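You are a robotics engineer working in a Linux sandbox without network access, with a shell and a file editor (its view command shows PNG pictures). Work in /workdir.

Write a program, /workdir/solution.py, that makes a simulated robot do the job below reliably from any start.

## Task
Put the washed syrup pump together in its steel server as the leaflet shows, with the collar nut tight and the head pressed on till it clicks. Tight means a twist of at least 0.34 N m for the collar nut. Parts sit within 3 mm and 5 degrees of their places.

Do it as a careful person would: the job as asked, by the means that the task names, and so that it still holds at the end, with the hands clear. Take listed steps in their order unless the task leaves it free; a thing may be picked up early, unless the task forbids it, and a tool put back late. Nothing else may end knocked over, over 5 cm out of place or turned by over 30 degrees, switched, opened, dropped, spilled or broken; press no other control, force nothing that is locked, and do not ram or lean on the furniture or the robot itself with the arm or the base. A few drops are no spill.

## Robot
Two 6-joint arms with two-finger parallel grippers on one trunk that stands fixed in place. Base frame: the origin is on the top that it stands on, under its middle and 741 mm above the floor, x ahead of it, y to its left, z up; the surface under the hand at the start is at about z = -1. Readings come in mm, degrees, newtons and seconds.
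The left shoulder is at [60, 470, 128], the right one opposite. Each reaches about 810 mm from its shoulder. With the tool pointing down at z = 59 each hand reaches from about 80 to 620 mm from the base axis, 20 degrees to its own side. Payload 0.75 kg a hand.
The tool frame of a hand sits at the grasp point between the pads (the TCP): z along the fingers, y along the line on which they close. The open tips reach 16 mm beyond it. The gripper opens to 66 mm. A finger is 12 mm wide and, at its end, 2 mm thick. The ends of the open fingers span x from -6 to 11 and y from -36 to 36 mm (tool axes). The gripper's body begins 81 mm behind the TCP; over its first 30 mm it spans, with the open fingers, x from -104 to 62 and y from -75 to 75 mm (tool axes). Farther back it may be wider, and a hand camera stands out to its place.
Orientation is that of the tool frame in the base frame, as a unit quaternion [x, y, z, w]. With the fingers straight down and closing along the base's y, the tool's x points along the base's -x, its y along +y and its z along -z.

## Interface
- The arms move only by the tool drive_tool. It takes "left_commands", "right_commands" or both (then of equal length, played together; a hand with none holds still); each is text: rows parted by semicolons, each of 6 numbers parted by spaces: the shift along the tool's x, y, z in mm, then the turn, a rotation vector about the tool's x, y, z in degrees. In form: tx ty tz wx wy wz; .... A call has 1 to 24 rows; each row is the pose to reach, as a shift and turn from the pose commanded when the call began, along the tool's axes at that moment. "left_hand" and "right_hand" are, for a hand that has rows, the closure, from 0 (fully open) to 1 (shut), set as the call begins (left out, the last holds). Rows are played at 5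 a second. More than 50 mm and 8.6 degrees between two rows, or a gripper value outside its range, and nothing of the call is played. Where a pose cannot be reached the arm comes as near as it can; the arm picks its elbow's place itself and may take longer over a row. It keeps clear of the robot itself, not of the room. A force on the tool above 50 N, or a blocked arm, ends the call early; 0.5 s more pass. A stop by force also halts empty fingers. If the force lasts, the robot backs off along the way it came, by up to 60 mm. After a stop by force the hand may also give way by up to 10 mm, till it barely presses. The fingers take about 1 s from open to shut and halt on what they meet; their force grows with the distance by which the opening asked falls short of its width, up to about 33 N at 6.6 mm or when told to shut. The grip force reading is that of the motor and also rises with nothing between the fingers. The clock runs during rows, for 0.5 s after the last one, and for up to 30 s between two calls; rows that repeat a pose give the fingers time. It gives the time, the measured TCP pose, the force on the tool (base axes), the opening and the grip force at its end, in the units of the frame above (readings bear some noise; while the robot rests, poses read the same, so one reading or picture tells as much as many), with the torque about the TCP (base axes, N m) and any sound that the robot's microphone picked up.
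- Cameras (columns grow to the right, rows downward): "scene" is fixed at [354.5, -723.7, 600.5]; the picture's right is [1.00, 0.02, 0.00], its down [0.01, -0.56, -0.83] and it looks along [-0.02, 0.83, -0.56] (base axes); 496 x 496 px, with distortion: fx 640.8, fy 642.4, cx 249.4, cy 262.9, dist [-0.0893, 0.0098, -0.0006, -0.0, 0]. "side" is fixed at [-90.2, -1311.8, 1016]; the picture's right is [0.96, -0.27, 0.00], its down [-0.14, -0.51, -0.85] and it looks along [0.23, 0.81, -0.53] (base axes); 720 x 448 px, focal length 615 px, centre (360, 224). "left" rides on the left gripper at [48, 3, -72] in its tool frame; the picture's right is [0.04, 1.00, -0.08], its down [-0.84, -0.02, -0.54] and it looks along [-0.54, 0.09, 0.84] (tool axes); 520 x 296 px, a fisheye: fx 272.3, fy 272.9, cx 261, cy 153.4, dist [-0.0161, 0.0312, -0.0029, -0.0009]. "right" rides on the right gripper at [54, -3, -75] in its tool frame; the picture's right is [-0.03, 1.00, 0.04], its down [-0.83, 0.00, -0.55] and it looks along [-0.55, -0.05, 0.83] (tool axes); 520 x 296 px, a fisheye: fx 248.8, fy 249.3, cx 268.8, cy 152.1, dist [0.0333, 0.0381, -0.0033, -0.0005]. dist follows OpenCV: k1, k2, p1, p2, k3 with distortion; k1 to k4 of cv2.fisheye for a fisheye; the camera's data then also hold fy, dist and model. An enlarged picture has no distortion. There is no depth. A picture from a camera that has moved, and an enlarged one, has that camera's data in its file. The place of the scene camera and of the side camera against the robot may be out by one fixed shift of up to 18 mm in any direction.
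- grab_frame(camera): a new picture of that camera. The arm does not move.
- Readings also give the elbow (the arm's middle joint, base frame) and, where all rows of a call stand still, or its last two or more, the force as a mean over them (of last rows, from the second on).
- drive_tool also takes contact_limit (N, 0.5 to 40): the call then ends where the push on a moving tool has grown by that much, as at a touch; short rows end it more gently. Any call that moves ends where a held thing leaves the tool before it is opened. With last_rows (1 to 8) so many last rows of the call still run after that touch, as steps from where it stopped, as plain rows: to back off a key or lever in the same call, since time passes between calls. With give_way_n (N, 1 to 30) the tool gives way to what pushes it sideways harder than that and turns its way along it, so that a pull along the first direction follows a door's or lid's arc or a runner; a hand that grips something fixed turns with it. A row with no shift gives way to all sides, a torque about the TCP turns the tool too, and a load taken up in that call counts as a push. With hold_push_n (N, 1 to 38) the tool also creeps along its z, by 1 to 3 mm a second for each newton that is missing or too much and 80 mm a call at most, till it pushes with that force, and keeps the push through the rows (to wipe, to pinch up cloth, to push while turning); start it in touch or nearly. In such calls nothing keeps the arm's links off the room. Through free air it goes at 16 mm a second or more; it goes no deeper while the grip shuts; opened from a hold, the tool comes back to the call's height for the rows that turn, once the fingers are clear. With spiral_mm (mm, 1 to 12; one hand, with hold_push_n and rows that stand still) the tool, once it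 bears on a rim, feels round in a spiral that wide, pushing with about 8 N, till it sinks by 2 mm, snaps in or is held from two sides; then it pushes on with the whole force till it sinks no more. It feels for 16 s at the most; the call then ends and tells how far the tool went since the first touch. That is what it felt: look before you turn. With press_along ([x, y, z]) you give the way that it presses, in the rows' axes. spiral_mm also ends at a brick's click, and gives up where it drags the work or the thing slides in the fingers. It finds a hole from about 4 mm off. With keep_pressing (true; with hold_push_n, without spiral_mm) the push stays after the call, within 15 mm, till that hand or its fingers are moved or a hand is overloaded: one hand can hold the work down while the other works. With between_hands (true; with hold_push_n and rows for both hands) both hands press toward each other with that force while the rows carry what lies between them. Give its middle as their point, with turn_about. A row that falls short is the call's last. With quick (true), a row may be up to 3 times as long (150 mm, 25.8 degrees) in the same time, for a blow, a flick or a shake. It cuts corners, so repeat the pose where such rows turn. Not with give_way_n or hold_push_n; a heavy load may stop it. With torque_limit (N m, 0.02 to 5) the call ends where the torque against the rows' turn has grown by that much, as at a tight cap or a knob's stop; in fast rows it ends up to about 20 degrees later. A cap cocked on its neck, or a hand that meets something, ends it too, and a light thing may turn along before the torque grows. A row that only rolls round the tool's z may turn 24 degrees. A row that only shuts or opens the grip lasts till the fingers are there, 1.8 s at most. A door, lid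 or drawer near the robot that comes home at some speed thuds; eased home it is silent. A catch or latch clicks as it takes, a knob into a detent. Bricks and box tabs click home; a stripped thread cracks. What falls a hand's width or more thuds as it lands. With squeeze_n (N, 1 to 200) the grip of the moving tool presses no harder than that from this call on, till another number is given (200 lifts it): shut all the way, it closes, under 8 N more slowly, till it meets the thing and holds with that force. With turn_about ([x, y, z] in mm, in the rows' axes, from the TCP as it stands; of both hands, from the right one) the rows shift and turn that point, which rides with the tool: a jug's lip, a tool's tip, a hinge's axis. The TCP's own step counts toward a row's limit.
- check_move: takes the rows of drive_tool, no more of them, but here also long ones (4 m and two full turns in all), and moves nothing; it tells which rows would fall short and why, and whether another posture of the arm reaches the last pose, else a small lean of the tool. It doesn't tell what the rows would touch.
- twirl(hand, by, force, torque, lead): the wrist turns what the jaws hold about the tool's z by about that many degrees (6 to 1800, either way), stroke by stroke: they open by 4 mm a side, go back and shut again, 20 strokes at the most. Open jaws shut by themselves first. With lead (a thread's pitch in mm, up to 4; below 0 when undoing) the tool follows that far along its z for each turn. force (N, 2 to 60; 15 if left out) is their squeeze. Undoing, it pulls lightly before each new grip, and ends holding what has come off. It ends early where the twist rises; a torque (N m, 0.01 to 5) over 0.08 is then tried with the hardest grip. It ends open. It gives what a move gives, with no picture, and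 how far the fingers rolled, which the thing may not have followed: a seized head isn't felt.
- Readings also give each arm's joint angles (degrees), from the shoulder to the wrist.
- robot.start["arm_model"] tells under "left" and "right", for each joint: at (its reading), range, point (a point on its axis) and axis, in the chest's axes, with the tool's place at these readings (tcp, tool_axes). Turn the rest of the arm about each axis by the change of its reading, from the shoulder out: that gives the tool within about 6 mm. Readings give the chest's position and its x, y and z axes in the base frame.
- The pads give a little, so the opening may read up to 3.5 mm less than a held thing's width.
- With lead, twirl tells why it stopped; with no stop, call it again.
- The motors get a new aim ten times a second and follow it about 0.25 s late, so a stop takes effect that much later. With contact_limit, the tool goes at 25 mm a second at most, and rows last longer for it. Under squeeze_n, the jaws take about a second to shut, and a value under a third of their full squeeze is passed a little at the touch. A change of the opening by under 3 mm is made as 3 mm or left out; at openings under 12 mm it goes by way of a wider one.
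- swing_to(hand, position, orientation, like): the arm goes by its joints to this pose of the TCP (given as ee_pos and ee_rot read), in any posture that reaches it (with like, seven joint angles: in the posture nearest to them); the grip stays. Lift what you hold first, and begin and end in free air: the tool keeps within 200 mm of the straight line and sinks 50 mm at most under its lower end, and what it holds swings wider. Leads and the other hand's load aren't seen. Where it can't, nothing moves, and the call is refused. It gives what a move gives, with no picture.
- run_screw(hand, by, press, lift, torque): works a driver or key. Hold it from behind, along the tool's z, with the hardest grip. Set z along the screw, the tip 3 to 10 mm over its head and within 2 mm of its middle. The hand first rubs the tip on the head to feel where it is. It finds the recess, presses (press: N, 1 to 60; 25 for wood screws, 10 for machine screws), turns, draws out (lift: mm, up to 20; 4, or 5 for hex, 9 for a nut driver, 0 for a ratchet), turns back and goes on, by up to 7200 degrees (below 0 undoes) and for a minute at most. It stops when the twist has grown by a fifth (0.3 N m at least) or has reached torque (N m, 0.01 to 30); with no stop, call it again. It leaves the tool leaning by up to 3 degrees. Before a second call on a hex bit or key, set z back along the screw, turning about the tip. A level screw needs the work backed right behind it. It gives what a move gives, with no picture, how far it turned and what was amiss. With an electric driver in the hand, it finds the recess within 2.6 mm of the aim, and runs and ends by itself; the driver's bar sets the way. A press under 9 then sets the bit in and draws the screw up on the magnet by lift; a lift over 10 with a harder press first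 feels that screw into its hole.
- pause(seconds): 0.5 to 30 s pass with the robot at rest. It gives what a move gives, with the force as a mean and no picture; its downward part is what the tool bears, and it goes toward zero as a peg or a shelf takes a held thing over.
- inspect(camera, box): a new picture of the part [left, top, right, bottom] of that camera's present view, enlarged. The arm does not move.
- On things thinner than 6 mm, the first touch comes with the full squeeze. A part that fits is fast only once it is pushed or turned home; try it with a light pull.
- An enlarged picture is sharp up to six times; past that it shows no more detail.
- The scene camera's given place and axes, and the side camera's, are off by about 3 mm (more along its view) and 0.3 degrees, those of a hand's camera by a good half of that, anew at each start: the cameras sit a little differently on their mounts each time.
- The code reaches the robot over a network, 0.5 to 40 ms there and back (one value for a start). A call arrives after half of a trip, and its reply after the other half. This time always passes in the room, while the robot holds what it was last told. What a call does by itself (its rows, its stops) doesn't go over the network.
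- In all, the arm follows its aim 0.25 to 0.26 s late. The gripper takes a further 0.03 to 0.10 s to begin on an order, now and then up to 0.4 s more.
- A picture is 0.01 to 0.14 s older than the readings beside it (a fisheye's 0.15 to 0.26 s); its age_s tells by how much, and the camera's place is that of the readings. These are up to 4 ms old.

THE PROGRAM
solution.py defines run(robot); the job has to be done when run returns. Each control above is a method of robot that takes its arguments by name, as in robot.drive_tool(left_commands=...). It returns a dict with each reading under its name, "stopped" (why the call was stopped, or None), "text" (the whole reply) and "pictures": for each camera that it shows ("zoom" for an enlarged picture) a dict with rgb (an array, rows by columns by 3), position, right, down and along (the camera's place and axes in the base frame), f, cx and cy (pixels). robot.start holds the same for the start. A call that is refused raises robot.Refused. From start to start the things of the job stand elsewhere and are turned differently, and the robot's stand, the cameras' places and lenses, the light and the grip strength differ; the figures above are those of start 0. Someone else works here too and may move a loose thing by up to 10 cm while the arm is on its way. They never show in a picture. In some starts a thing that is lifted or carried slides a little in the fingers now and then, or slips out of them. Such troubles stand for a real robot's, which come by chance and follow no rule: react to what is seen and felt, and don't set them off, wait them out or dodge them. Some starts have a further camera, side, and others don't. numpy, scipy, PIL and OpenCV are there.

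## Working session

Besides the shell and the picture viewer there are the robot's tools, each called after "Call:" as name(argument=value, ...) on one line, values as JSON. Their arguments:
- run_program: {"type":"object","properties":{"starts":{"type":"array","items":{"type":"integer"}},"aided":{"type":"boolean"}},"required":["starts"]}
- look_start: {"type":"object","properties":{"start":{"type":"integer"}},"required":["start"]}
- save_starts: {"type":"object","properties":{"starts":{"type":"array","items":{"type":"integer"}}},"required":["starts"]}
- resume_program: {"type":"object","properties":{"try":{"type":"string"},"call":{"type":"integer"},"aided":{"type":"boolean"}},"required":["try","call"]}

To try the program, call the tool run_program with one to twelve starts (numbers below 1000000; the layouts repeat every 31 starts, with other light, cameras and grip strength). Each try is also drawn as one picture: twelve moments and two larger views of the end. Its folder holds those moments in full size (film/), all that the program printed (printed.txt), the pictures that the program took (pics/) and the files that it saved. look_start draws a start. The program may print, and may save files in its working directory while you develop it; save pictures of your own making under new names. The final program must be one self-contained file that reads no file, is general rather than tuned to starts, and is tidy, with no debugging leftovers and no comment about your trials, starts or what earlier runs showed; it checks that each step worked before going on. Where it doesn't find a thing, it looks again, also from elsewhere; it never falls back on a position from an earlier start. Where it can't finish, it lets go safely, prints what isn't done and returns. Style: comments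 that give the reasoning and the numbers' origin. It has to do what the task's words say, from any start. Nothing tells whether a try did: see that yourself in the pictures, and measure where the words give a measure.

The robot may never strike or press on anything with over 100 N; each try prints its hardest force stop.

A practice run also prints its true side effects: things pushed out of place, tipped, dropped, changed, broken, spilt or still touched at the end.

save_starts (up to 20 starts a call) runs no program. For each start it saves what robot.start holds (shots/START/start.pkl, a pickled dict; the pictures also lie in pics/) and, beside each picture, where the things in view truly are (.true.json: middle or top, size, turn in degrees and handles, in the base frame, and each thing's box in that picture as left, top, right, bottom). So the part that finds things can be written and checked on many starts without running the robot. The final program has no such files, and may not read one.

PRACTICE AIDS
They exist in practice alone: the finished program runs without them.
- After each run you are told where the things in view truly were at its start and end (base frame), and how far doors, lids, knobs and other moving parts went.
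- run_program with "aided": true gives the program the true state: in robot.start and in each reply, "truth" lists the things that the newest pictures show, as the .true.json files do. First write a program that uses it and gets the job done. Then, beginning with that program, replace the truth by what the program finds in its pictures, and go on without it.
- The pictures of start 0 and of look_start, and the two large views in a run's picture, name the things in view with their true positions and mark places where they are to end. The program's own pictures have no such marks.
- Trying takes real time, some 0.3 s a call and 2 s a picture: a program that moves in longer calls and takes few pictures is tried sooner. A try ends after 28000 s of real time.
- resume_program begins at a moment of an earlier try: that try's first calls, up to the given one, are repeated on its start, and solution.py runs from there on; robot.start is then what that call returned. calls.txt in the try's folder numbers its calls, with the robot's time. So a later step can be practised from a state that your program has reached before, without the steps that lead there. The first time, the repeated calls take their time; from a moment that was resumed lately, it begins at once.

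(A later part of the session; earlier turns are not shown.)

```bash
cd /workdir && cat src/p7_job.py
```

```text
# ---------------------------------------------------------------------------------------------
# The job
# ---------------------------------------------------------------------------------------------

class Job:
    """Finds, takes and seats the parts one by one, and checks each before the next."""

    # Tool places (x, y, yaw, lean) of the left hand whose views cover its half of the table twice.
    LOOKOUTS = ((220, 380, -10, -6), (340, 400, -90, -15), (400, 250, -60, 20), (330, 150, -90, 8), (200, 200, 0, -6))
    ATTEMPTS = 8
    TIGHT = 0.52      # N m as read: the 0.34 asked, up to 0.1 of friction in the wrist, and a margin
    NUT_HOME = 19.2   # the tight nut's height on the lid
    PITCH = 2.0       # of its thread

    def __init__(self, robot):
        self.scene = Scene(robot.start)
        self.arms = {hand: Arm(robot, self.scene, hand) for hand in HANDS}
        self.plan, self.eyes = Planner(self.scene), Eyes(robot, self.scene)
        self.arm = self.arms["left"]   # the one at work; the other is parked
        self.fastened = set()          # the nut once it is tight, the head once it has clicked

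    # ----- moving -----

    def travel(self, arm, goal):
        legs = self.plan.route(arm.hand, goal)
        for leg in legs:
            if leg is legs[-1] or norm(step_between(arm.pose, leg[-1])) > 3:
                arm.follow([self.scene.joints_at(arm.hand, pose) for pose in leg], rest=3 if leg is legs[-1] else 1)

    def park(self, arm):
        side = np.sign(SHOULDER[arm.hand][1])
        pose = frame(pointing_down(side * 25, 10), SHOULDER[arm.hand] + (220, side * 100, 170))
        if norm(step_between(arm.pose, pose)) > 20:
            self.travel(arm, pose)

    def use(self, hand):
        if self.arm.hand != hand:
            self.park(self.arm)
        self.arm = self.arms[hand]
        return self.arm

    def rise(self, arm, top, more=25):
        """Lift the fingertips straight up past a height, and then as much more as the reach allows."""
        clear = top + 6 - apply(arm.pose, finger_points(arm.opening))[:, 2].min()
        if clear > 0:
            arm.glide(shifted(arm.pose, clear * UP), step=12)
        arm.glide(self.plan.within_reach(arm.hand, shifted(arm.pose, more * UP)), step=20)

    # ----- finding -----

    def views(self, height=335):
        """Views of the whole table: the scene camera's, and those of the empty hands."""
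        yield self.eyes.view("scene")
        for hand in HANDS:
            if not self.scene.held_by(hand):
                arm, side = self.use(hand), np.sign(SHOULDER[hand][1])
                arm.grip(FULL_OPENING)
                for x, y, yaw, lean in self.LOOKOUTS:
                    lookout = frame(pointing_down(side * yaw, lean), (x, side * y, height))
                    if self.plan.room(hand, lookout, FULL_OPENING) > 0:
                        with contextlib.suppress(NoWay):
                            self.travel(arm, self.plan.within_reach(hand, lookout))
                            yield self.eyes.view(hand)

    def survey(self):
        """Map the parts and all else on the table."""
        for hand in HANDS:
            self.park(self.use(hand))
        missing, views = [name for name in PARTS if name not in self.scene.parent], []
        for view in self.views():
            self.eyes.search(view, missing)
            views.append(view)
        self.plan.clutter = Relief(self.scene, views)
        if "server" in missing:
            self.need("server")

    def wider_views(self):
        """Views for finding a part again: from where the hand is, from above that, from everywhere."""
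        arm = self.arm
        yield self.eyes.view(arm.hand)
        yield self.eyes.view("scene")
        self.rise(arm, self.scene.table, max(0, 270 - arm.pose[2, 3]))
        if not self.scene.held_by(arm.hand):
            arm.grip(FULL_OPENING)
        yield self.eyes.view(arm.hand)
        self.park(arm)
        yield from self.views()
        yield from self.views(height=250)

    def find(self, name):
        """Search the table for a part. Tells whether it was found."""
        if name != "server":   # the seats hang on the server, so it stays on the map till it is found anew
            self.scene.forget(name)
        missing = [name]
        for view in self.wider_views():
            self.eyes.search(view, missing)
            lying = view.lying(name, self.plan.clutter) if missing and name in TOPPLED else []
            if not missing or any(self.eyes.confirm(view, name, pose, True) for _, pose in lying):
                self.plan.clutter.clear(self.scene)
                return True
        return False

    def need(self, name):
        if not self.find(name):
            raise GiveUp(f"the {name} cannot be found")

    def behold(self, arm, name):
        if not self.eyes.look(arm.hand, name)[name]:
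            raise Lost(name)

    def check_server(self, fits):
        if not self.eyes.server_stays(fits):
            raise Lost("server")

    def look_from(self, arm, point, overhead):
        pose = self.plan.viewpoint(arm.hand, point, overhead)
        if pose is not None:
            arm.grip(FULL_OPENING)
            self.travel(arm, pose)

    def overview(self, arm):
        """Go to where the whole server shows, and fit it with all that is in it."""
        stack = self.scene.stack("server")
        top = self.eyes.skin(*stack)[:, 2].max() - self.scene.table
        self.look_from(arm, self.scene.points("server", (top + SHAPES["server"].height) / 2 * UP), overhead=False)
        self.check_server(self.eyes.look(arm.hand, *(name for name in stack if name in PLAIN_PARTS)))

    # ----- taking -----

    def holds(self, arm, name):
        """The soft pads make the opening read up to 3.5 mm less than the part's width."""
        return -4.5 < arm.opening - grasp_of(name).width * self.scene.scale < 2

    def entered(self, name):
        """Whether a part is some millimetres into its seat."""
        offset = self.scene.pose(name)[:3, 3] - self.plan.entry_place(name)
        return offset[2] < -3 and norm(offset[:2]) < 8 and (name != "lid" or tilt_of(self.scene.pose(name)) < 2.5)

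    def close_on(self, name, arm, yaw, lean, at=(0, 0, 0)):
        """Shut the fingers on a part, over this point of its foot."""
        scene, plan, grasp = self.scene, self.plan, grasp_of(name)
        planned, pad = scene.pose(name)[:3, 3], (PAD_X, 0, grasp.depth)

        def goal(back=0.0):
            pose = plan.tool_at(name, plan.foot_of(name, at), yaw, lean)
            return shifted(pose, -back * pose[:3, 2])

        def check():
            if name == "spring":   # a far picture may have mixed up its coils
                scene.loosen(name, [2, 2, 0, 0, 0, 2])
            self.behold(arm, name)
            if norm(scene.pose(name)[:3, 3] - planned) > 12:
                raise Trouble(f"the {name} was moved")

        arm.grip(plan.opening_for(name))
        above = goal(plan.BACK_OFF + 30)
        self.travel(arm, plan.within_reach(arm.hand, shifted(above, max(0, 135 - above[2, 3]) * UP)))
        view = self.eyes.view(arm.hand)
        self.eyes.search(view, [])
        if view.picture.holds(scene.middle_in(view.picture, name)[0], 25):
            check()
        # Someone may move it while the hand comes, so the last look is from just above it.
        for back in (plan.BACK_OFF, 23):
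            arm.glide(goal(back), step=25)
            check()
        arm.glide(goal(10), step=10)
        arm.settle(goal(5), pad, np.array([1.5, 1.5, 2, 2, 2, 3]), tries=3)
        arm.settle(goal(), pad, np.array([1.0, 1.0, 1.0, 2, 2, 3]), tries=5)
        arm.grip(0, grasp.force)
        if not self.holds(arm, name):
            raise Trouble(f"the fingers missed the {name}")

    def take(self, name, hand, yaw, lean):
        scene, arm, place = self.scene, self.use(hand), self.plan.foot_of(name)
        try:
            self.close_on(name, arm, yaw, lean)
        except Trouble:
            self.plan.failed.append((place, hand, yaw))
            raise
        held, middle = inverse(arm.pose) @ scene.pose(name), grasp_of(name).height * scene.scale * UP
        held[1, 3] -= apply(held, middle)[1]   # the fingers centre it
        droop = tilt_of(scene.pose(name)) / 10   # a part that lay may swing down between the pads
        scene.put(name, arm.hand, held, [1.2, 0.3, 1.2, 1.2, 2.5 + droop, 1.5], middle)
        if not self.entered(name):
            arm.glide(shifted(arm.pose, 30 * UP), step=12)
        self.behold(arm, name)

    def holding(self, name, place, yaw):
        """The tool's pose at which the part in the hand stands upright with its foot at the place."""
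        held = self.scene.relative(name)
        axes = rot_z(yaw) @ righted(held)
        return frame(axes, place - axes @ held[:3, 3])

    def lean_and_twist(self, name):
        return lean_and_twist(self.scene.relative(name))

    def check_grip(self, arm, name):
        self.eyes.doubt_grip(name)
        self.behold(arm, name)

    def set_down(self, name, arm):
        """Stand the held part on a free spot, for the other hand or for another grip."""
        scene = self.scene
        target = self.plan.spot_for(arm.hand, name, *self.lean_and_twist(name))
        if target is None:
            raise Trouble(f"no place to put the {name} down")
        spot, yaw = target
        self.travel(arm, self.holding(name, spot + 25 * UP, yaw))
        self.eyes.search(self.eyes.view(arm.hand), [])
        self.check_grip(arm, name)
        goal = self.holding(name, np.r_[spot[:2], scene.table], yaw)
        arm.glide(shifted(goal, 6 * UP), step=10)
        arm.settle(shifted(goal, 4 * UP), scene.relative(name)[:3, 3], np.array([3, 3, 2, 1, 1, 4.0]))
        arm.press(shifted(goal, -4 * UP), 7)
        arm.relax()
        pose = scene.pose(name)
        arm.grip(self.plan.opening_for(name))
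        scene.put(name, "table", frame(rot_z(heading(pose[:, 0])), (*pose[:2, 3], 0)), [2, 2, 0, 0, 0, 3])
        self.rise(arm, scene.table + shape_of(name).height)
        self.behold(arm, name)

    def choose_ball(self):
        """The balls are alike. The one that is harder to get at waits till the table is clearer."""
        if (self.scene.parent.get("inlet ball", "table") == "table"
                and self.plan.grip_cost("outlet ball") < self.plan.grip_cost("inlet ball") - 0.5):
            self.scene.swap("inlet ball", "outlet ball")

    def drag_server(self):
        """If the server shuts a part in, drag it aside while it is empty. Pushed higher up, it would tip."""
        scene, shift = self.scene, self.plan.server_shift()
        if shift is None:
            return
        _, hand, *way = self.plan.wall_grip(shift)
        arm = self.use(hand)
        self.close_on("server", arm, *way)
        start = arm.pose
        arm.glide(shifted(start, shift), step=4, free=False)
        arm.press(shifted(arm.pose, -10 * UP), 5)
        arm.relax()
        scene.nominal["server"] = shifted(scene.nominal["server"], (arm.pose - start)[:3, 3] * (1, 1, 0))
        scene.shaken(4)
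        arm.grip(self.plan.opening_for("server"))
        self.rise(arm, scene.table + SHAPES["server"].height)
        self.overview(arm)

    def make_room(self, name):
        """Free a part that is hemmed in, by putting its neighbour elsewhere."""
        blocker = self.plan.blocker(name)
        way = blocker and self.plan.relay(blocker)
        if way:
            self.take(blocker, *way)
            self.set_down(blocker, self.arm)

    def fetch(self, name):
        """Get a part into a hand that can seat it."""
        if self.scene.held_by(self.arm.hand) not in (None, name):
            self.set_down(self.scene.held_by(self.arm.hand), self.arm)
        if name in ("lid", "inlet ball") and self.scene.parent.get(name) not in HANDS:
            self.choose_ball()
        if self.scene.stack("server") == ["server"] and not self.scene.held_by(self.arm.hand):
            self.drag_server()
        for _ in range(4):
            if name not in self.scene.parent:
                self.need(name)
            if self.scene.parent[name] == "table" and self.plan.grip_cost(name) == 10:
                self.make_room(name)
            if self.scene.parent[name] not in HANDS:
                way = self.plan.direct(name) or self.plan.relay(name)
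                if way is None:
                    raise GiveUp(f"no hand can bring the {name} to the server")
                self.take(name, *way)
            if self.entered(name) or self.plan.place_yaw(self.arm.hand, name, *self.lean_and_twist(name))[0] < np.inf:
                return
            self.set_down(name, self.arm)
        raise Trouble(f"no grip on the {name} suits its seat")

    # ----- seating -----

    def aim(self, name, place, yaw):
        """Like holding, but lid and spout are also turned square to the server."""
        square = wrap(heading(self.scene.pose("server")[:, 0]) - self.lean_and_twist(name)[1] - yaw, 90)
        return self.holding(name, place, yaw + square * (name in SQUARED))

    def check_mouth(self, arm, name):
        """See the held part and the mouth in one picture, so that the arm's error drops out.

        The lid hides its mouth; there the other parts on the table serve as landmarks.
        """
        mouth = SEATS[name].mouth
        if name == "lid":
            fits = self.eyes.see_all(self.eyes.view(arm.hand).picture, [name])
        else:
            skin = shape_of(mouth).skin
            top = self.scene.points(mouth, skin[skin[:, 2] > skin[:, 2].max() - 25])
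            fits = self.eyes.look(arm.hand, name, mouth, points=np.vstack([self.eyes.skin(name), top]), margin=14)
            self.check_server(fits)
        if not fits[name]:
            raise Lost(name)

    def bring(self, name, arm):
        """Carry the held part over its seat, by way of a place nearby from which the mouth shows well."""
        plan, seat, hand = self.plan, SEATS[name], arm.hand
        yaw = plan.place_yaw(hand, name, *self.lean_and_twist(name))[1]

        def above(height):
            return self.aim(name, plan.entry_place(name, height + seat.lip), yaw)

        poses = [plan.within_reach(hand, shifted(above(22), rot_z(yaw) @ (ahead, aside, 0)))
                 for ahead in (-70, -40, -15, 12, 35) for aside in (0, -20, 20, -45, 45, -75, 75, -105, 105)]
        seen = np.array([self.eyes.top_seen(hand, pose, seat.mouth) for pose in poses])
        costs = [plan.carry_cost(hand, pose) + norm(step_between(above(22), pose)) / 45 for pose in poses]
        self.travel(arm, poses[np.argmin(costs - 6 * seen / max(seen.max(), 1))])
        self.scene.shaken()
        self.check_grip(arm, name)
        self.eyes.see_all(self.eyes.view(hand).picture, [seat.mouth])
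        if name == "lid":
            self.behold(arm, "server")
        else:
            self.check_mouth(arm, name)
        if norm(step_between(arm.pose, above(22))) > 45:
            arm.glide(above(22), step=15)
< truncated lines 324-330 >
...ts seat. If it lands on the rim, try beside."""
        plan, seat, yaw = self.plan, SEATS[name], self.bring(name, arm)
        slack = seat.slack * np.array([1, 1, 3, 2, 2, 2 if name in SQUARED else 10])
        lowest = (plan.release_place(name) - plan.entry_place(name))[2]
        asides, nudge = [np.zeros(3), *circle(1.3, 0, 6)], np.zeros(3)
        while asides:
            aside = asides.pop(0)

            def goal(height):
                return self.aim(name, plan.entry_place(name, max(height, lowest)) + aside, yaw)

            arm.glide(goal(5), step=10)
            for looks in range(4):
                self.eyes.doubt_grip(name, 0.2)
                self.check_mouth(arm, name)
                lip = apply(self.scene.relative(name), seat.lip * UP)
                miss = arm.miss(goal(3), lip)
                if norm(miss) > 12:
                    raise Trouble(f"the {name} has shifted")
                if looks and norm(miss / slack) < 1.3:
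                    break
                arm.settle(goal(3), lip, slack)
            if lowest > 0:
                return
            if arm.glide(goal(-4), step=4, free=False):
                raise Trouble(arm.reply["stopped"])
            if not arm.press(goal(-5), seat.force) or name == "plunger":   # its seal drags from 4.7 mm on
                self.eyes.doubt_grip(name)   # on the rim it may have tipped or slid in the fingers instead
                self.check_mouth(arm, name)
                if self.entered(name):
                    return
            nudge += arm.reply[arm.hand + "_force"]   # the rim's chamfer pushes toward the middle
            asides.sort(key=lambda aside: -aside @ nudge)
            self.scene.shaken()
            self.eyes.doubt_grip(name)
        raise Trouble(f"the {name} does not go in")

    def left_in_seat(self, name):
        """Put a part on the map where it stays when let go: the plunger and the head stick, the others drop."""
        scene, seat = self.scene, SEATS[name]
        held = inverse(scene.pose(seat.parent)) @ scene.pose(name)
        height = held[2, 3] / scene.scale
        height = max(seat.rest, height) if name in STICKING else min(seat.rest, height + 1)
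        scene.put(name, seat.parent, frame(rot_z(heading(held[:, 0])), height * UP), [0.5, 0.5, 2, 1.2, 1.2, 2])
        scene.shaken()

    def press_plunger(self, arm):
        """Its seal drags with up to 28 N all the way down; the spring then stops it short."""
        goal = self.aim("plunger", self.plan.release_place("plunger"), arm.yaw)
        arm.press(shifted(goal, 6 * UP), 36)
        arm.press(goal, np.clip(arm.push + 9, 18, 38))
        arm.relax()
        self.eyes.doubt_grip("plunger")
        self.eyes.look(arm.hand, "plunger")

    def seat(self, name, arm):
        arm.heard.clear()
        if not self.entered(name):
            self.enter(name, arm)
        if name == "head":
            self.press_head(arm)
        elif name == "plunger":
            self.press_plunger(arm)
        elif arm.press(self.aim(name, self.plan.release_place(name), arm.yaw), SEATS[name].force):
            arm.relax()
        elif name == "lid":   # it is pushed past its seat, so something has to be felt there
            raise Lost("server")
        if not self.holds(arm, name):
            raise Trouble(f"the {name} slipped out")
        self.left_in_seat(name)
        # The fingertips are inside the bore when they let the first ball go.
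        arm.grip(20 if name == "inlet ball" else self.plan.opening_for(name))
        if name == "nut":
            self.tighten(arm)
        self.rise(arm, self.eyes.skin(*self.scene.stack("server"))[:, 2].max())

    def measure(self, name, arm):
        """Look for a part in its seat, from a better place if need be. Tells whether it shows there."""
        if name in FAINT_PARTS:
            self.look_from(arm, self.plan.entry_place(name), overhead=True)
            self.scene.loosen(name, [1, 1, 0, 0, 0, 0])
            fits = self.eyes.look(arm.hand, name, SEATS[name].mouth)
            self.check_server(fits)
            return bool(fits[name])
        self.eyes.see_all(self.eyes.view(arm.hand).picture)
        if name != "nut" and self.eyes.look(arm.hand, name)[name].sure:   # the nut may have turned the server
            return True
        if name in STICKING:
            self.scene.loosen(name, [0, 0, 15, 0, 0, 0])
        self.overview(arm)
        return bool(self.eyes.look(arm.hand, name)[name])

    def check_seat(self, name, arm):
        scene, seat, expected = self.scene, SEATS[name], self.scene.relative(name)
        if not self.measure(name, arm) and not self.find(name):
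            # It was let go in its seat, so glare or a dark bore may hide it.
            print(f"The {name} shows neither in its seat nor on the table; it is taken to be in.")
            scene.put(name, seat.parent, expected, [1, 1, 1, 0, 0, 0])
        if name in STICKING and scene.parent[name] == seat.parent and self.stands_proud(name):
            self.press_on_top(name, self.use(arm.hand))
            self.measure(name, arm)
        if name in scene.PLAY and self.seated(name):
            scene.pin(name, self.NUT_HOME if name == "nut" else seat.rest)

    def stands_proud(self, name):
        """Whether a part in the server is not all the way down. One that is shows within 1.5 mm."""
        if name == "head":
            return name not in self.fastened or self.scene.pose(name)[2, 3] > self.plan.head_place()[2] + 2.3
        return self.scene.relative(name)[2, 3] > SEATS[name].rest + 2.3

    def seated(self, name):
        """Whether a part sits in its place. The head shows the plunger's play most, so it decides on that."""
        scene = self.scene
        if scene.parent.get(name) != SEATS[name].parent or name == "nut" and name not in self.fastened:
            return False
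        if name in FAINT_PARTS:
            return True
        pose = scene.pose(name)
        if name == "head":
            askew = wrap(heading(pose[:, 0]) - heading(scene.pose("server")[:, 0]), 90)
            true = norm((pose[:3, 3] - self.plan.head_place())[:2]) < 2 and np.hypot(tilt_of(pose), askew) < 3
        else:
            true = norm(scene.relative(name)[:2, 3]) < 3 and tilt_of(pose) < (2.5 if name == "lid" else 5)
        return true and not self.stands_proud(name)

    # ----- the nut -----

    def swing(self, arm, by, step, sink=(0, 0)):
        """Joint readings that turn the tool about the neck's axis, while it sinks from and to."""
        axis, start = frame(position=self.scene.points("lid", 30 * UP)), arm.pose
        turns = np.linspace((0, sink[0]), (by, sink[1]), int(abs(by) / step) + 2)[1:]
        return [self.scene.joints_at(arm.hand, axis @ frame(rot_z(angle), -depth * UP) @ inverse(axis) @ start)
                for angle, depth in turns]

    def swing_open(self, arm, yaw):
        outward = heading(arm.pose[:3, 3] - SHOULDER[arm.hand])
        arm.relax()
        arm.grip(FULL_OPENING)
        arm.follow(self.swing(arm, wrap(yaw - outward) - wrap(arm.yaw - outward), 8))

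    def regrip_nut(self, arm, yaw, lean):
        self.swing_open(arm, yaw)
        self.scene.shaken()
        self.scene.loosen("nut", [0.1, 0.1, 1, 0.2, 0.2, 0])
        self.check_server(self.eyes.look(arm.hand, "nut", margin=40))
        arm.settle(self.plan.tool_at("nut", self.scene.pose("nut")[:3, 3], yaw, lean),
                   (PAD_X, 0, GRASPS["nut"].depth), np.array([0.8, 0.8, 1.5, 1, 1, 5]))
        arm.grip(0)

    def nut_nearly_home(self):
        return self.scene.relative("nut")[2, 3] < self.NUT_HOME + 2.8

    def run_down(self, arm, by, easy):
        """Turn the nut on by one stroke. Tells whether the twist rose over those read while it ran easily.

        On a slippery table the server would turn along at a twist too small to feel, so near the
        thread's end the hand bears down a little.
        """
        dip = 3.0 * self.nut_nearly_home()
        path = self.swing(arm, -by, 4, (dip, dip + 0.3 + self.PITCH * by / 360))
        for first in range(0, len(path), 8):
            stopped = arm.follow(path[first:first + 8], free=False, rest=2, torque_limit=0.2)
            if stopped or arm.twist > np.median(easy) + 0.14:
                self.scene.loosen("server", [1, 1, 0, 0, 0, 10])
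                return True
            easy.append(arm.twist)
        return False

    def twist_home(self, arm):
        """Wind up the soft wrist step by step, till three readings in a row make it tight.

        Pressing down keeps the server from turning along, so the push grows from step to step.
        """
        top, twists = arm.pose[2, 3], [0, 0, 0]
        arm.press(shifted(arm.pose, -4 * UP), 10)
        axis = arm.command @ inverse(arm.pose) @ frame(position=self.scene.points("lid", 30 * UP))
        while len(twists) < 28 and np.mean(twists[-3:]) < self.TIGHT:
            if top - arm.pose[2, 3] > 7 or len(twists) > 9 and max(twists) < 0.18:
                break   # the pads have slid down, or the nut still runs freely
            push, by = np.clip(3 * len(twists), 13, 29), -1.5 * (twists[-1] < self.TIGHT + 0.02)
            sink = np.clip((push - arm.push) / 4, -1, 2.5)
            arm.play([axis @ frame(rot_z(by), -sink * UP) @ inverse(axis) @ arm.command] * 3)
            twists.append(arm.twist)
        arm.relax()
        self.scene.loosen("server", [1, 1, 0, 0, 0, len(twists) / 1.5])
        return np.mean(twists[-3:]) >= self.TIGHT

    def tighten(self, arm):
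        """Run the nut down its thread of about three turns, and twist it tight."""
        came, came_yaw, easy = arm.pose, arm.yaw, [0.1]
        lean, first, last = self.plan.stroke(arm.hand)
        for _ in range(int(7 * 360 / (first - last))):
            self.regrip_nut(arm, first, lean)
            if self.run_down(arm, first - last, easy):   # the joints' friction can end a stroke too
                self.regrip_nut(arm, min(first, (first + last) / 2 + 20), lean)
                if self.nut_nearly_home() and self.twist_home(arm):
                    self.fastened.add("nut")
                    break
        self.swing_open(arm, came_yaw)
        arm.glide(frame(came[:3, :3], arm.pose[:3, 3] + 5 * UP))

    # ----- the head -----

    def clicked(self, arm):
        if any("snap" in sound or "click" in sound for sound in arm.heard):
            self.fastened.add("head")
        return "head" in self.fastened

    def press_head(self, arm):
        """Push the held head on till it clicks, then centre it, since the plunger has play."""
        goal = self.aim("head", self.plan.head_place() - 5 * UP, arm.yaw)
        if not self.clicked(arm):
            arm.press(goal, 33, lambda: self.clicked(arm))
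            arm.relax()
        self.check_grip(arm, "head")
        self.eyes.see_all(self.eyes.view(arm.hand).picture)
        if self.clicked(arm):
            place = np.r_[self.plan.head_place()[:2], self.scene.pose("head")[2, 3] - 0.5]
            arm.glide(self.aim("head", place, arm.yaw), free=False)

    def press_on_top(self, name, arm):
        """Where the pads slide before a part is home, press it with the fingertips.

        They stand 13 mm apart, so that they bear on the hollow plunger's rim.
        """
        scene, outward = self.scene, heading(self.scene.pose(name)[:3, 3] - SHOULDER[arm.hand])

        def touch(lean, above):
            axes = pointing_down(outward, lean)
            return frame(axes, scene.points(name, (shape_of(name).height + above) * UP) - axes @ (PAD_X, 0, TIP_Z))

        lean = min(self.plan.LEANS, key=lambda lean: self.plan.strain(arm.hand, [touch(lean, 25)]) + lean / 20)
        arm.grip(13)
        self.travel(arm, touch(lean, 25))
        self.behold(arm, name)
        arm.glide(touch(lean, 6), step=10)
        arm.settle(touch(lean, 4), (PAD_X, 0, TIP_Z), np.array([1, 1, 2, 3, 3, 5.0]))
        way, awaited = scene.relative(name)[2, 3] - SEATS[name].rest, name == "head" and not self.clicked(arm)
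        arm.press(touch(lean, -way - 8), 36, lambda: awaited and self.clicked(arm))
        arm.relax()
        if name == "head":
            self.clicked(arm)
        scene.put(name, SEATS[name].parent, shifted(scene.relative(name), -way * UP), [0.5, 0.5, 3, 1.2, 1.2, 2])
        scene.shaken()
        self.rise(arm, touch(lean, 0)[2, 3])
        arm.grip(FULL_OPENING)

    # ----- the whole -----

    def recover(self, trouble):
        """Get the hand clear after a trouble, and bring the map up to date."""
        scene, arm = self.scene, self.arm
        arm.relax()
        arm.play([arm.command] * 4)   # time for the fingers to shut, if the part has left them
        name = scene.held_by(arm.hand)
        if name and self.entered(name) and (name in STICKING or not self.holds(arm, name)):
            self.left_in_seat(name)   # a pull on what sticks would lift the pump out
        elif name and not self.holds(arm, name):
            scene.forget(name)
        if not scene.held_by(arm.hand):
            arm.grip(min(FULL_OPENING, arm.opening + 18 * (not isinstance(trouble, Bump))))
        self.rise(arm, scene.table, 50)
        if isinstance(trouble, Bump):
            self.need("server")
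        elif isinstance(trouble, Lost) and scene.parent.get(trouble.name) not in HANDS:
            self.need(trouble.name)

    def install(self, name):
        if not self.seated(name):
            self.fetch(name)
            self.seat(name, self.arm)
        self.check_seat(name, self.arm)
        if not self.seated(name):
            raise Trouble(f"the {name} does not sit right")

    def persist(self, step, *arguments):
        """Do a step, and after a trouble again from where things stand then."""
        trouble = None
        for _ in range(self.ATTEMPTS):
            try:
                if trouble:
                    self.recover(trouble)
                return step(*arguments)
            except Trouble as new:
                trouble = new
        raise GiveUp(trouble)

    def leave(self):
        """Stand what is still in the hand on the table, unless it is in its seat, and park."""
        arm, name = self.arm, self.scene.held_by(self.arm.hand)
        arm.relax()
        if name and not self.entered(name):
            self.set_down(name, arm)
        else:
            self.scene.forget(name)
            arm.grip(min(FULL_OPENING, arm.opening + 18))
            self.rise(arm, self.scene.table, 60)
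        self.park(arm)


def run(robot):
    job, todo = Job(robot), list(PARTS[1:])
    try:
        job.persist(job.survey)
        while todo:
            job.persist(job.install, todo[0])
            todo.pop(0)
    except Exception as trouble:   # whatever ends the job, the hand still has to let go
        print(f"Not done: {', '.join(todo)} ({trouble}).")
    try:
        job.leave()
    except (Trouble, robot.Refused) as trouble:
        print(f"The hand is not parked ({trouble}).")
```

```bash
cd /workdir && cat src/p1_base.py src/p2_shapes.py
```

```text
"""Assemble the syrup pump in its server, in the leaflet's order.

The arms read their pose some millimetres and degrees wrong, while the parts fit with under a
millimetre of play. So one Kalman filter holds the parts' places together with the errors of
arms and cameras, and every picture corrects it by laying the parts' known outlines on the
picture's edges. Moves are planned against that map and servoed joint by joint.

Units are mm, degrees and newtons. A pose is a 4 x 4 matrix in the base frame.
"""
import contextlib
import itertools

import cv2
import numpy as np
from scipy.ndimage import distance_transform_edt, map_coordinates
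from scipy.spatial import ConvexHull
from scipy.spatial.transform import Rotation

HANDS = ("left", "right")
UP = np.array([0.0, 0.0, 1.0])
norm = np.linalg.norm


class Trouble(Exception):
    """A step did not work out. The caller looks again and retries."""


class GiveUp(Exception):
    """The job cannot be finished."""


class Bump(Trouble):
    """A hand met something where the map has free air."""


class NoWay(Trouble):
    """The map shows no clear way for a hand."""


class Lost(Trouble):
    """A part does not show where the map has it."""

    def __init__(self, name):
        super().__init__(f"the {name} is not where it was")
        self.name = name


# ---------------------------------------------------------------------------------------------
# Geometry
# ---------------------------------------------------------------------------------------------

def rot_y(angle):
    c, s = np.cos(np.radians(angle)), np.sin(np.radians(angle))
    return np.array([[c, 0, s], [0, 1, 0], [-s, 0, c]])


def rot_z(angle):
    c, s = np.cos(np.radians(angle)), np.sin(np.radians(angle))
    return np.array([[c, -s, 0], [s, c, 0], [0, 0, 1]])


def turn(vector):
    """Rotation matrix of a rotation vector."""
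    return cv2.Rodrigues(np.radians(np.asarray(vector, float)))[0]


def turn_of(matrix):
    """Rotation vector of a rotation matrix."""
    return np.degrees(Rotation.from_matrix(matrix[:3, :3]).as_rotvec())


def frame(rotation=np.eye(3), position=(0, 0, 0)):
    pose = np.eye(4)
    pose[:3, :3], pose[:3, 3] = rotation, position
    return pose


def inverse(pose):
    return frame(pose[:3, :3].T, -pose[:3, :3].T @ pose[:3, 3])


def apply(pose, points):
    return np.asarray(points, float) @ pose[:3, :3].T + pose[:3, 3]


def shifted(pose, shift):
    return frame(pose[:3, :3], pose[:3, 3] + shift)


def nudged(pose, step):
    """The pose shifted by step[:3] and turned about its own origin by step[3:6]."""
    return frame(turn(step[3:6]) @ pose[:3, :3], pose[:3, 3] + step[:3])


def step_between(start, end):
    """The step for which nudged(start, step) is end."""
    return np.r_[end[:3, 3] - start[:3, 3], turn_of(end[:3, :3] @ start[:3, :3].T)]


def unit(vectors):
    return vectors / (norm(vectors, axis=-1, keepdims=True) + 1e-12)


def heading(vector):
    return np.degrees(np.arctan2(vector[1], vector[0]))


def wrap(angle, period=360):
    return (angle + period / 2) % period - period / 2


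def tilt_of(pose):
    return np.degrees(np.arccos(np.clip(pose[2, 2], -1, 1)))


def circle(radius, z=0.0, count=24):
    angle = np.arange(count) * 2 * np.pi / count
    return np.c_[radius * np.cos(angle), radius * np.sin(angle), np.full(count, z)]


def table_grid(low, high, spacing, z):
    """Points of a level grid, indexed by x and then y."""
    axes = (np.arange(a, b, spacing) for a, b in zip(low, high))
    return np.stack(np.meshgrid(*axes, z, indexing="ij"), -1)[:, :, 0]


def pointing_down(yaw, lean=0.0):
    """Tool axes with a level closing line. The camera looks toward the heading yaw, and the
    fingers swing that way by lean."""
    return rot_z(yaw) @ rot_y(180 - lean)


def righted(held):
    """The tool's axes at yaw 0 that bring a part upright which lies so in the tool's frame."""
    up = held[:3, 2]
    ahead = unit(np.cross((0, 1, 0), up))
    return np.array([ahead, np.cross(up, ahead), up])


def lean_and_twist(held):
    """The tool's lean when that part is upright, and the part's yaw less the tool's."""
    axes = righted(held)
    return heading((-axes[2, 2], axes[0, 2])), heading(axes @ held[:3, 0])


# ---------------------------------------------------------------------------------------------
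# Arm kinematics (lengths and ranges as in robot.start["arm_model"])
# ---------------------------------------------------------------------------------------------

SHOULDER = {"left": np.array([60.0, 470.0, 128.0]), "right": np.array([60.0, -470.0, 128.0])}
UPPER_ARM, FOREARM, WRIST_TO_TCP = np.array([60.0, 0.0, 300.0]), 300.0, 199.8
UPPER_ARM_SKEW = np.degrees(np.arctan2(UPPER_ARM[0], UPPER_ARM[2]))
# The ranges, less room for the friction lead. The elbow also keeps off its stretched pose
# (11 degrees) and the wrist off its straight one, where small shifts need large turns.
JOINT_LOW = np.array([-170, -98, 24, -120, 15, -170])
JOINT_HIGH = np.array([170, 65, 165, 120, 121, 170])


def arm_points(hand, q):
    """Elbow, wrist and tool pose at the joint angles q, counted as for the right arm."""
    axes = rot_z(q[0]) @ rot_y(q[1])
    elbow = SHOULDER[hand] + axes @ UPPER_ARM
    axes = axes @ rot_y(q[2])
    wrist = elbow + FOREARM * axes[:, 2]
    axes = axes @ rot_z(q[3]) @ rot_y(q[4]) @ rot_z(q[5])
    return elbow, wrist, frame(axes, wrist + WRIST_TO_TCP * axes[:, 2])


def forward(hand, q):
    return arm_points(hand, q)[2]


def joints_for(hand, pose):
    """Joint angles with the elbow up and the wrist bent down; beyond reach, the stretched arm."""
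    wrist = pose[:3, 3] - WRIST_TO_TCP * pose[:3, 2] - SHOULDER[hand]
    upper = norm(UPPER_ARM)
    cosine = np.clip((wrist @ wrist - upper ** 2 - FOREARM ** 2) / (2 * upper * FOREARM), -1, 1)
    bend = np.arccos(cosine)
    slope = np.arctan2(norm(wrist[:2]), wrist[2]) - np.arctan2(FOREARM * np.sin(bend),
                                                               upper + FOREARM * cosine)
    waist = heading(wrist)
    shoulder, elbow = np.degrees(slope) - UPPER_ARM_SKEW, np.degrees(bend) + UPPER_ARM_SKEW
    rest = (rot_z(waist) @ rot_y(shoulder + elbow)).T @ pose[:3, :3]
    return np.array([waist, shoulder, elbow, heading(rest[:, 2]), tilt_of(rest),
                     heading((-rest[2, 0], rest[2, 1]))])


def in_range(q):
    """Whether these joints, counted from the waist on, are within their ranges."""
    return bool(np.all((q > JOINT_LOW[:len(q)]) & (q < JOINT_HIGH[:len(q)])))


def shoulder_load(q, weight):
    """Gravity's torque on the shoulder (N m) with this weight in the hand, for links of 2.2 kg in all.

    The shoulder lifts briskly up to about 9, and only at a creep by 10.9.
    """
    levers = np.sin(np.radians([q[1] + UPPER_ARM_SKEW, q[1] + q[2], q[1] + q[2] + q[4]]))
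    return levers @ ((6.1, 3.44, 0.77) + weight * np.array([norm(UPPER_ARM), FOREARM, WRIST_TO_TCP]) / 1000)


def weight_of(name):
    return 3.0 if name == "lid" else 0.5 if name else 0.0


def read_pose(reply, hand):
    return frame(Rotation.from_quat(reply[hand + "_ee_rot"]).as_matrix(), reply[hand + "_ee_pos"])


# ---------------------------------------------------------------------------------------------
# Pictures
# ---------------------------------------------------------------------------------------------

class Picture:
    """One picture with its lens, and its edges sorted by direction.

    A hand's picture keeps the joint readings q that it was taken at; without, it rides with the hand.
    """

    DIRECTIONS = 8

    def __init__(self, camera, data, q=None):
        self.camera, self.data, self.q, self.rgb = camera, data, q, np.asarray(data["rgb"])
        axes = np.array([data["right"], data["down"], data["along"]]).T
        self.given = frame(Rotation.from_matrix(axes).as_matrix(), data["position"])
        self.size = np.array(self.rgb.shape[1::-1])
        # Lifting the dark tones gives the black nut's edges as much weight as the white parts'.
        self.smooth = cv2.GaussianBlur(255 * (self.rgb.astype(np.float32) / 255) ** 0.75, (0, 0), 0.8)
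        self._edges = self._distances = None

    def project(self, points):
        """Pixels of points in the camera's frame; those behind it land far outside."""
        x, y, z = np.moveaxis(points, -1, 0)
        data = self.data
        if data.get("model") == "fisheye":
            radius = np.hypot(x, y) + 1e-9
            angle = np.arctan2(radius, z)
            gain = angle * np.polyval([*data["dist"][::-1], 1], np.minimum(angle, 1.4) ** 2) / radius
            a, b = x * gain, y * gain
        else:
            a, b = x / np.maximum(z, 1), y / np.maximum(z, 1)
            if data.get("dist") is not None:
                k1, k2, p1, p2, k3 = data["dist"]
                r2 = np.minimum(a * a + b * b, 1)
                gain = 1 + r2 * (k1 + r2 * (k2 + r2 * k3))
                a, b = (a * gain + 2 * p1 * a * b + p2 * (r2 + 2 * a * a),
                        b * gain + p1 * (r2 + 2 * b * b) + 2 * p2 * a * b)
        pixels = np.stack([data["f"] * a + data["cx"], data.get("fy", data["f"]) * b + data["cy"]], -1)
        return np.where(z[..., None] > 1, pixels - 0.5, -1e4)   # cx, cy count from the first pixel's corner

    def holds(self, pixels, border=3):
        return np.all((pixels >= border) & (pixels <= self.size - 1 - border), axis=-1)

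    def lookup(self, layer, pixels):
        """Values of a picture-sized array at the nearest pixels."""
        at = np.clip(np.rint(pixels), 0, self.size - 1).astype(np.int32)
        return layer[at[..., 1], at[..., 0]]

    def normals(self, points, tangents):
        along = self.project(points + 0.05 * tangents) - self.project(points)
        return unit(along[:, ::-1] * (1, -1))

    @property
    def edges(self):
        """Canny edges of the strongest colour channel: mask, direction, least slope that counts."""
        if self._edges is None:
            dx, dy = (cv2.Sobel(self.smooth, cv2.CV_32F, *order) for order in ((1, 0), (0, 1)))
            channel = np.argmax(dx * dx + dy * dy, axis=2)[..., None]
            dx, dy = (np.take_along_axis(d, channel, 2)[..., 0] for d in (dx, dy))
            # Most of a picture is plain, so a low percentile of the slope measures its grain.
            least = max(14.0, 2.6 * np.percentile(np.hypot(dx, dy), 25))
            mask = cv2.Canny(dx.astype(np.int16), dy.astype(np.int16), least, 2 * least, L2gradient=True)
            self._edges = mask > 0, np.degrees(np.arctan2(dy, dx)), least / 8   # Sobel's gain is 8
        return self._edges

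    def edge_distance(self, pixels, normals):
        """Distance from each pixel to the nearest edge that runs about the same way."""
        sector = 180 / self.DIRECTIONS
        if self._distances is None:
            mask, direction, _ = self.edges
            self._distances = np.stack([
                cv2.distanceTransform(np.uint8(~(mask & (abs(wrap(direction - k * sector, 180)) < sector))),
                                      cv2.DIST_L2, 3) for k in range(self.DIRECTIONS)], -1).clip(0, self.size[0])
        layer = np.rint(heading(normals.T) / sector).astype(int) % self.DIRECTIONS
        at = np.clip(np.rint(pixels), 0, self.size - 1).astype(np.int32)
        return self._distances[at[..., 1], at[..., 0], layer]

    def nearest_edge(self, pixels, normals, reach):
        """Offset along each normal to the likeliest edge within reach, and whether there is one."""
        offsets = np.arange(-reach - 1.5, reach + 1.51, 0.5)
        line = (pixels[:, None] + offsets[:, None] * normals[:, None]).astype(np.float32)
        side = (normals[:, None, ::-1] * (1, -1)).astype(np.float32)

        def colours(at):
            return cv2.remap(self.smooth, at, None, cv2.INTER_LINEAR, borderMode=cv2.BORDER_REPLICATE)

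        before, on, after = colours(line - side), colours(line), colours(line + side)
        mean = (before + on + after) / 3
        slope = abs(mean[:, 4:] - mean[:, :-4]).max(axis=2) / 2
        askew = abs(after - before)[:, 2:-2].max(axis=2) / 2
        offsets, middle = offsets[3:-3], slope[:, 1:-1]
        peak = ((middle > slope[:, :-2]) & (middle >= slope[:, 2:]) & (middle > self.edges[2])
                & (askew[:, 1:-1] < 0.6 * middle))
        merit = peak * middle ** 0.4 * np.exp(-(offsets / reach) ** 2)
        row, best = np.arange(len(pixels)), merit.argmax(axis=1)
        a, b, c = (slope[row, best + k] for k in range(3))
        fraction = np.clip(0.5 * (a - c) / np.minimum(a - 2 * b + c, -1e-6), -1, 1)
        return offsets[best] + 0.5 * fraction, merit[row, best] > 0


# ---------------------------------------------------------------------------------------------
# Shapes. Sizes were measured in enlarged pictures; the whole pump shares one scale factor,
# which the filter finds anew. A part's origin is the middle of its foot, z its axis.
# ---------------------------------------------------------------------------------------------

class Shape:
    """What a part looks like and what room it takes.

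    rings (radius, z), squares (half width, z) and lines (polylines) are its sharp edges.
    rods (start, end, radius) are round walls, whose outline depends on the eye.
    tubes (inner radius, outer radius, bottom, top) and boxes (the same in half widths) are solid.
    """

    SPACING = 2.5   # between edge samples
    ROUGH = 0.12    # how far the true edges may lie from these
    SKIN = 0.3      # solids shrink by this, so that they do not hide their own edges
    SURE = 0.6      # share of the outline that has to show: the part gives 0.7 up, others under 0.45

    def __init__(self, rings=(), squares=(), lines=(), rods=(), tubes=(), boxes=(), period=0):
        self.rods = [(np.array(a, float), np.array(b, float), r) for a, b, r in rods]
        self.tubes, self.boxes = tubes, boxes
        self.period = period   # the turn about z that leaves its looks unchanged; 0: any
        self.height = max(solid[3] for solid in (*tubes, *boxes))
        self.curves = []
        for radius, z in rings:
            points = circle(radius, z, max(28, int(2 * np.pi * radius / self.SPACING)))
            self.curves.append((points, unit(np.cross(UP, points))))
        sides = [[rot_z(a) @ (w, -w, z), rot_z(a) @ (w, w, z)]
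                 for w, z in squares for a in range(0, 360, 90)]
        for line in (*sides, *lines):
            pieces = [self.along(a, b) for a, b in itertools.pairwise(np.array(line, float))]
            self.curves.append(tuple(np.vstack(column) for column in zip(*pieces)))
        self.skin = self.outer_points()
        self.radius = norm(self.skin[:, :2], axis=1).max()
        self.girth = max(solid[1] for solid in (*tubes, *boxes))   # the same without corners and spout

    def along(self, start, end):
        count = int(np.clip(norm(end - start) / self.SPACING, 1, 22))
        points = start + (np.arange(count)[:, None] + 0.5) / count * (end - start)
        return points, np.tile(unit(end - start), (count, 1))

    def outer_points(self):
        points = [circle(r, z, 16) for _, r, low, high in self.tubes
                  for z in np.linspace(low, high, int((high - low) / 12) + 2)]
        for _, w, low, high in self.boxes:
            for z, angle in itertools.product((low, high), range(0, 360, 90)):
                points.append(np.linspace((w, -w, z), (w, w, z), 9) @ rot_z(angle).T)
        points += [np.linspace(a, b, 6) + (0, 0, dz) for a, b, r in self.slanted_rods() for dz in (-r, r)]
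        return np.vstack(points)

    def slanted_rods(self):
        return [rod for rod in self.rods if norm((rod[1] - rod[0])[:2]) > 0]

    def outlines(self, eye):
        for start, end, radius in self.rods:
            axis = unit(end - start)
            toward = eye - start - axis * (axis @ (eye - start))
            cosine = radius / max(norm(toward), 1e-6)
            if cosine < 0.9:
                for side in (1, -1):
                    out = cosine * unit(toward) + side * np.sqrt(1 - cosine ** 2) * np.cross(axis, unit(toward))
                    yield self.along(start + radius * out, end + radius * out)

    def edges(self, eye):
        """Points, tangents and curve numbers of the edges that an eye (in its frame) can see."""
        curves = [*self.curves, *self.outlines(eye)]
        points, tangents = (np.vstack(column) for column in zip(*curves))
        numbers = np.concatenate([np.full(len(c[0]), k) for k, c in enumerate(curves)])
        seen = ~self.hides(eye, points, self.SKIN)
        return points[seen], tangents[seen], numbers[seen]

    def hides(self, eye, points, shrink):
        """Whether the line from each point to the eye passes through the solids."""
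        ray = eye - points
        ray[abs(ray) < 1e-6] = 1e-6
        hidden = np.zeros(len(points), bool)
        for square, solids in ((False, self.tubes), (True, self.boxes)):
            for inner, outer, low, high in solids:
                ends = (np.array([[low + shrink], [high - shrink]]) - points[:, 2]) / ray[:, 2]
                enter, leave = np.clip(ends.min(0), 0, 1), np.clip(ends.max(0), 0, 1)
                farthest = np.maximum(*(norm((points + t[:, None] * ray)[:, :2], np.inf if square else 2, 1)
                                        for t in (enter, leave)))
                if square:
                    walls = ((outer - shrink) * np.array([[[-1]], [[1]]]) - points[:, :2]) / ray[:, :2]
                    crosses = np.maximum(enter, walls.min(0).max(1)) < np.minimum(leave, walls.max(0).min(1))
                else:
                    nearest = np.clip(-(points * ray)[:, :2].sum(1) / (ray[:, :2] ** 2).sum(1), enter, leave)
                    crosses = norm((points + nearest[:, None] * ray)[:, :2], axis=1) < outer - shrink
                hidden |= (enter < leave) & crosses & (farthest > inner + shrink)
        for start, end, radius in self.slanted_rods():
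            for bead in np.linspace(start, end, 8):
                share = np.clip(((bead - points) * ray).sum(1) / (ray * ray).sum(1), 0, 1)
                hidden |= norm(points + share[:, None] * ray - bead, axis=1) < radius - shrink
        return hidden

    def distance(self, points):
        """Distance from points to the part, with its bores taken as filled."""
        gaps = []
        for order, solids in ((2, self.tubes), (np.inf, self.boxes)):
            radial = norm(points[:, :2], order, 1)
            for _, outer, low, high in solids:
                side, end = radial - outer, np.maximum(low - points[:, 2], points[:, 2] - high)
                gaps.append(np.where((side > 0) & (end > 0), np.hypot(side, end), np.maximum(side, end)))
        for start, end, radius in self.slanted_rods():
            share = np.clip((points - start) @ (end - start) / norm(end - start) ** 2, 0, 1)
            gaps.append(norm(points - start - share[:, None] * (end - start), axis=1) - radius)
        return np.min(gaps, axis=0)


class Ball(Shape):
    """A mirror ball. On the table its rim is faint, but the horizon in it is plain to see."""

    def __init__(self, radius, on_table):
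        super().__init__(tubes=[(0, radius, 0, 2 * radius)])
        self.on_table = on_table

    def edges(self, eye):
        middle = self.radius * UP
        view = unit(eye - middle)
        across = unit(np.cross(view, (0.31, 0.95, 0.02)))
        ring = circle(1, 0, 32 if self.on_table else 96)
        sine = self.radius / norm(eye - middle)
        rim = sine * view + np.sqrt(1 - sine ** 2) * (ring[:, :1] * across + ring[:, 1:2] * np.cross(view, across))
        curves = [rim, unit(view + ring)] if self.on_table else [rim]
        tangents = [unit(np.roll(curve, -1, 0) - np.roll(curve, 1, 0)) for curve in curves]
        return middle + self.radius * np.vstack(curves), np.vstack(tangents), np.arange(len(curves)).repeat(len(ring))


class Coil(Shape):
    """A right-handed spring whose ends lie flat. Its edges are the two sides of its wire."""

    ROUGH = 0.3   # the wire is faceted, and its underside mirrors the table
    SURE = 0.47

    def __init__(self, radius, wire, height, turns, flat):
        super().__init__(tubes=[(radius - wire, radius + wire, 0, height)], period=360)
        wound = (np.arange(16 * turns) + 0.5) / 16
        self.wire = wire
        self.path = np.c_[radius * np.cos(2 * np.pi * wound), radius * np.sin(2 * np.pi * wound),
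                          np.interp(wound, [flat, turns - flat], [wire + 0.5, height - wire - 0.5])]

    def edges(self, eye):
        tangents = unit(np.gradient(self.path, axis=0))
        side = self.wire * unit(np.cross(tangents, eye - self.path))
        quarters = np.arange(2 * len(side)) * 4 // (2 * len(side))
        return np.vstack([self.path + side, self.path - side]), np.vstack([tangents] * 2), quarters


def wall(radius, low, high):
    return (0, 0, low), (0, 0, high), radius


SERVER_CORNERS = [[(x, y, 20), (x, y, 97.8)] for x in (-60.6, 60.6) for y in (-60.6, 60.6)]
NECK = dict(rings=[(21.55, 29.7), (19.3, 29.7), (18.0, 28.4), (21.7, 10.1)], rods=[wall(21.75, 10.5, 28)],
            tubes=[(18.0, 21.6, 0, 28.4), (19.3, 21.55, 20, 29.7)])
SHAPES = {
    "server": Shape(
        squares=[(60.6, 97.8), (48.3, 97.8), (47.0, 96.1)], lines=SERVER_CORNERS,
        boxes=[(47.0, 60.6, 0, 96.1), (48.3, 60.6, 90, 97.8)], period=90),
    "closed": Shape(   # the server under its lid, for finding it again
        squares=[(60.6, 97.8), (57.6, 100.6)], lines=SERVER_CORNERS, boxes=[(0, 60.6, 0, 97.8)], period=90),
    "lid": Shape(squares=[(57.6, 10.0)], boxes=[(15, 57.6, 7, 10.0), (15, 46.3, 0, 8)], period=90, **NECK),
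    "neck": Shape(**NECK),   # of the seated lid, whose edge cannot be told from the server's rim in glare
    "cylinder": Shape(
        rings=[(21.5, 99.8), (15.6, 99.8), (14.1, 98.4), (21.5, 91.2), (17.65, 0)],
        rods=[wall(17.65, 1, 90), wall(21.5, 91.2, 99.8)],
        tubes=[(14.1, 17.65, 0, 95), (14.1, 21.5, 91.2, 98.4), (15.6, 21.5, 95, 99.8)]),
    "ball": Ball(6.35, on_table=True), "lifted ball": Ball(6.35, on_table=False),
    "spring": Coil(11.25, 0.95, 43.0, turns=7, flat=0.65),
    "plunger": Shape(
        rings=[(8.3, 101.5), (7.3, 101.5), (13.8, 11.9), (13.75, 0.5), (13.8, 4.7), (13.8, 7.2)],
        rods=[wall(8.9, 13, 57), wall(8.9, 57, 100.5), wall(13.8, 1, 11.9)],
        tubes=[(7.3, 8.9, 10, 100.6), (7.3, 8.3, 90, 101.5), (0, 13.8, 0, 11.9)]),
    "nut": Shape(
        rings=[(27.2, 22.4), (9.4, 22.4), (27.25, 0)], rods=[wall(27.5, 0, 22.4)],
        tubes=[(9.4, 27.2, 0, 22.4)]),
    "ring": Shape(
        rings=[(14.6, 13.6), (10.3, 13.6), (9.3, 12.65), (14.6, 0)], rods=[wall(14.6, 0, 13.6)],
        tubes=[(9.3, 14.6, 0, 12.65), (10.3, 14.6, 9, 13.6)]),
    # The spout points along the head's x.
    "head": Shape(
        rings=[(18.55, 29.3), (22.5, 25.4), (22.5, 17.5), (15.65, 0)],
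        rods=[wall(22.5, 17.5, 25.4), wall(15.65, 0, 14), ((23, 0, 20.5), (56, 0, 20.5), 4.85),
              ((62.8, 0, 16), (66.9, 0, 7), 4.85)],
        tubes=[(0, 15.65, 0, 18), (0, 22.5, 17.5, 25.4), (0, 18.55, 20, 29.3)], period=360),
}
# The tall parts topple when they fall. From their sizes: the axis's tilt then, and the middle's height.
TOPPLED = {"cylinder": (87.6, 19.75), "spring": (90.0, 12.2), "plunger": (93.2, 11.65)}

# The gripper in tool axes, measured in pictures from the side. A finger is a wedge; each row
# is one cut through it: z, x from and to, and y from and to beyond half the opening.
FINGER = np.array([(16.5, -1.4, 8.7, 0.0, 1.2), (-31, -17.9, 21.0, 4.4, 22.0),
                   (-47, -24.0, 30.0, 6.5, 26.0), (-70, -24.0, 30.0, 8.0, 27.0)])
# The three edges of a fingertip that stand out against the table in the hand's own camera.
FINGER_OUTLINE = np.array([[(-1.4, -0.1, 16.5), (-11.2, 2.55, -11.5)], [(-1.4, -0.1, 16.5), (8.7, -0.1, 16.5)],
                           [(8.7, 0.8, 16.5), (14.05, 13.95, -11.5)]])
PAD_X = 3.5        # the middle of the fingertips
TIP_Z = FINGER[0, 0]
FULL_OPENING = 66.0
# Rail, hand camera, the bracket opposite to it and the wrist, by their opposite corners.
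GRIPPER_BLOCKS = [((-18, -74, -96), (22, 74, -70)), ((20, -13, -95), (67, 13, -66)),
                  ((-112, -26, -142), (-30, 26, -96)), ((-36, -30, -200), (22, 30, -96))]


def finger_corners(opening, side):
    """Corners of each cut through one finger, in order round the cut."""
    return np.array([[(x, side * (opening / 2 + y), z) for x, y in ((x0, y0), (x1, y0), (x1, y1), (x0, y1))]
                     for z, x0, x1, y0, y1 in FINGER])


def fingers_hide(eye, points, opening, margin=0.8):
    """Whether the line from each point to the eye (in tool axes) passes through a finger."""
    hidden = np.zeros(len(points), bool)
    for side in (1, -1):
        for low, high in itertools.pairwise(finger_corners(opening, side)):
            planes = ConvexHull(np.vstack([low, high]), qhull_options="QJ").equations
            outside = points @ planes[:, :3].T + planes[:, 3] - margin
            rate = (eye - points) @ planes[:, :3].T
            crossing = -outside / np.where(abs(rate) < 1e-9, 1e-9, rate)
            enter = np.where(rate < 0, crossing, 0).max(axis=1)
            leave = np.where(rate >= 0, crossing, 1).min(axis=1)
            hidden |= np.maximum(enter, 0) < np.minimum(leave, 1)
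    return hidden


def finger_edges(opening):
    """The fingertips' outline, like Shape.edges."""
    ends = np.vstack([(FINGER_OUTLINE + (0, opening / 2, 0)) * (1, side, 1) for side in (1, -1)])
    points = np.vstack([np.linspace(a, b, 18)[1:-1] for a, b in ends])
    return points, unit(ends[:, 1] - ends[:, 0]).repeat(16, axis=0), np.arange(len(ends)).repeat(16)
```

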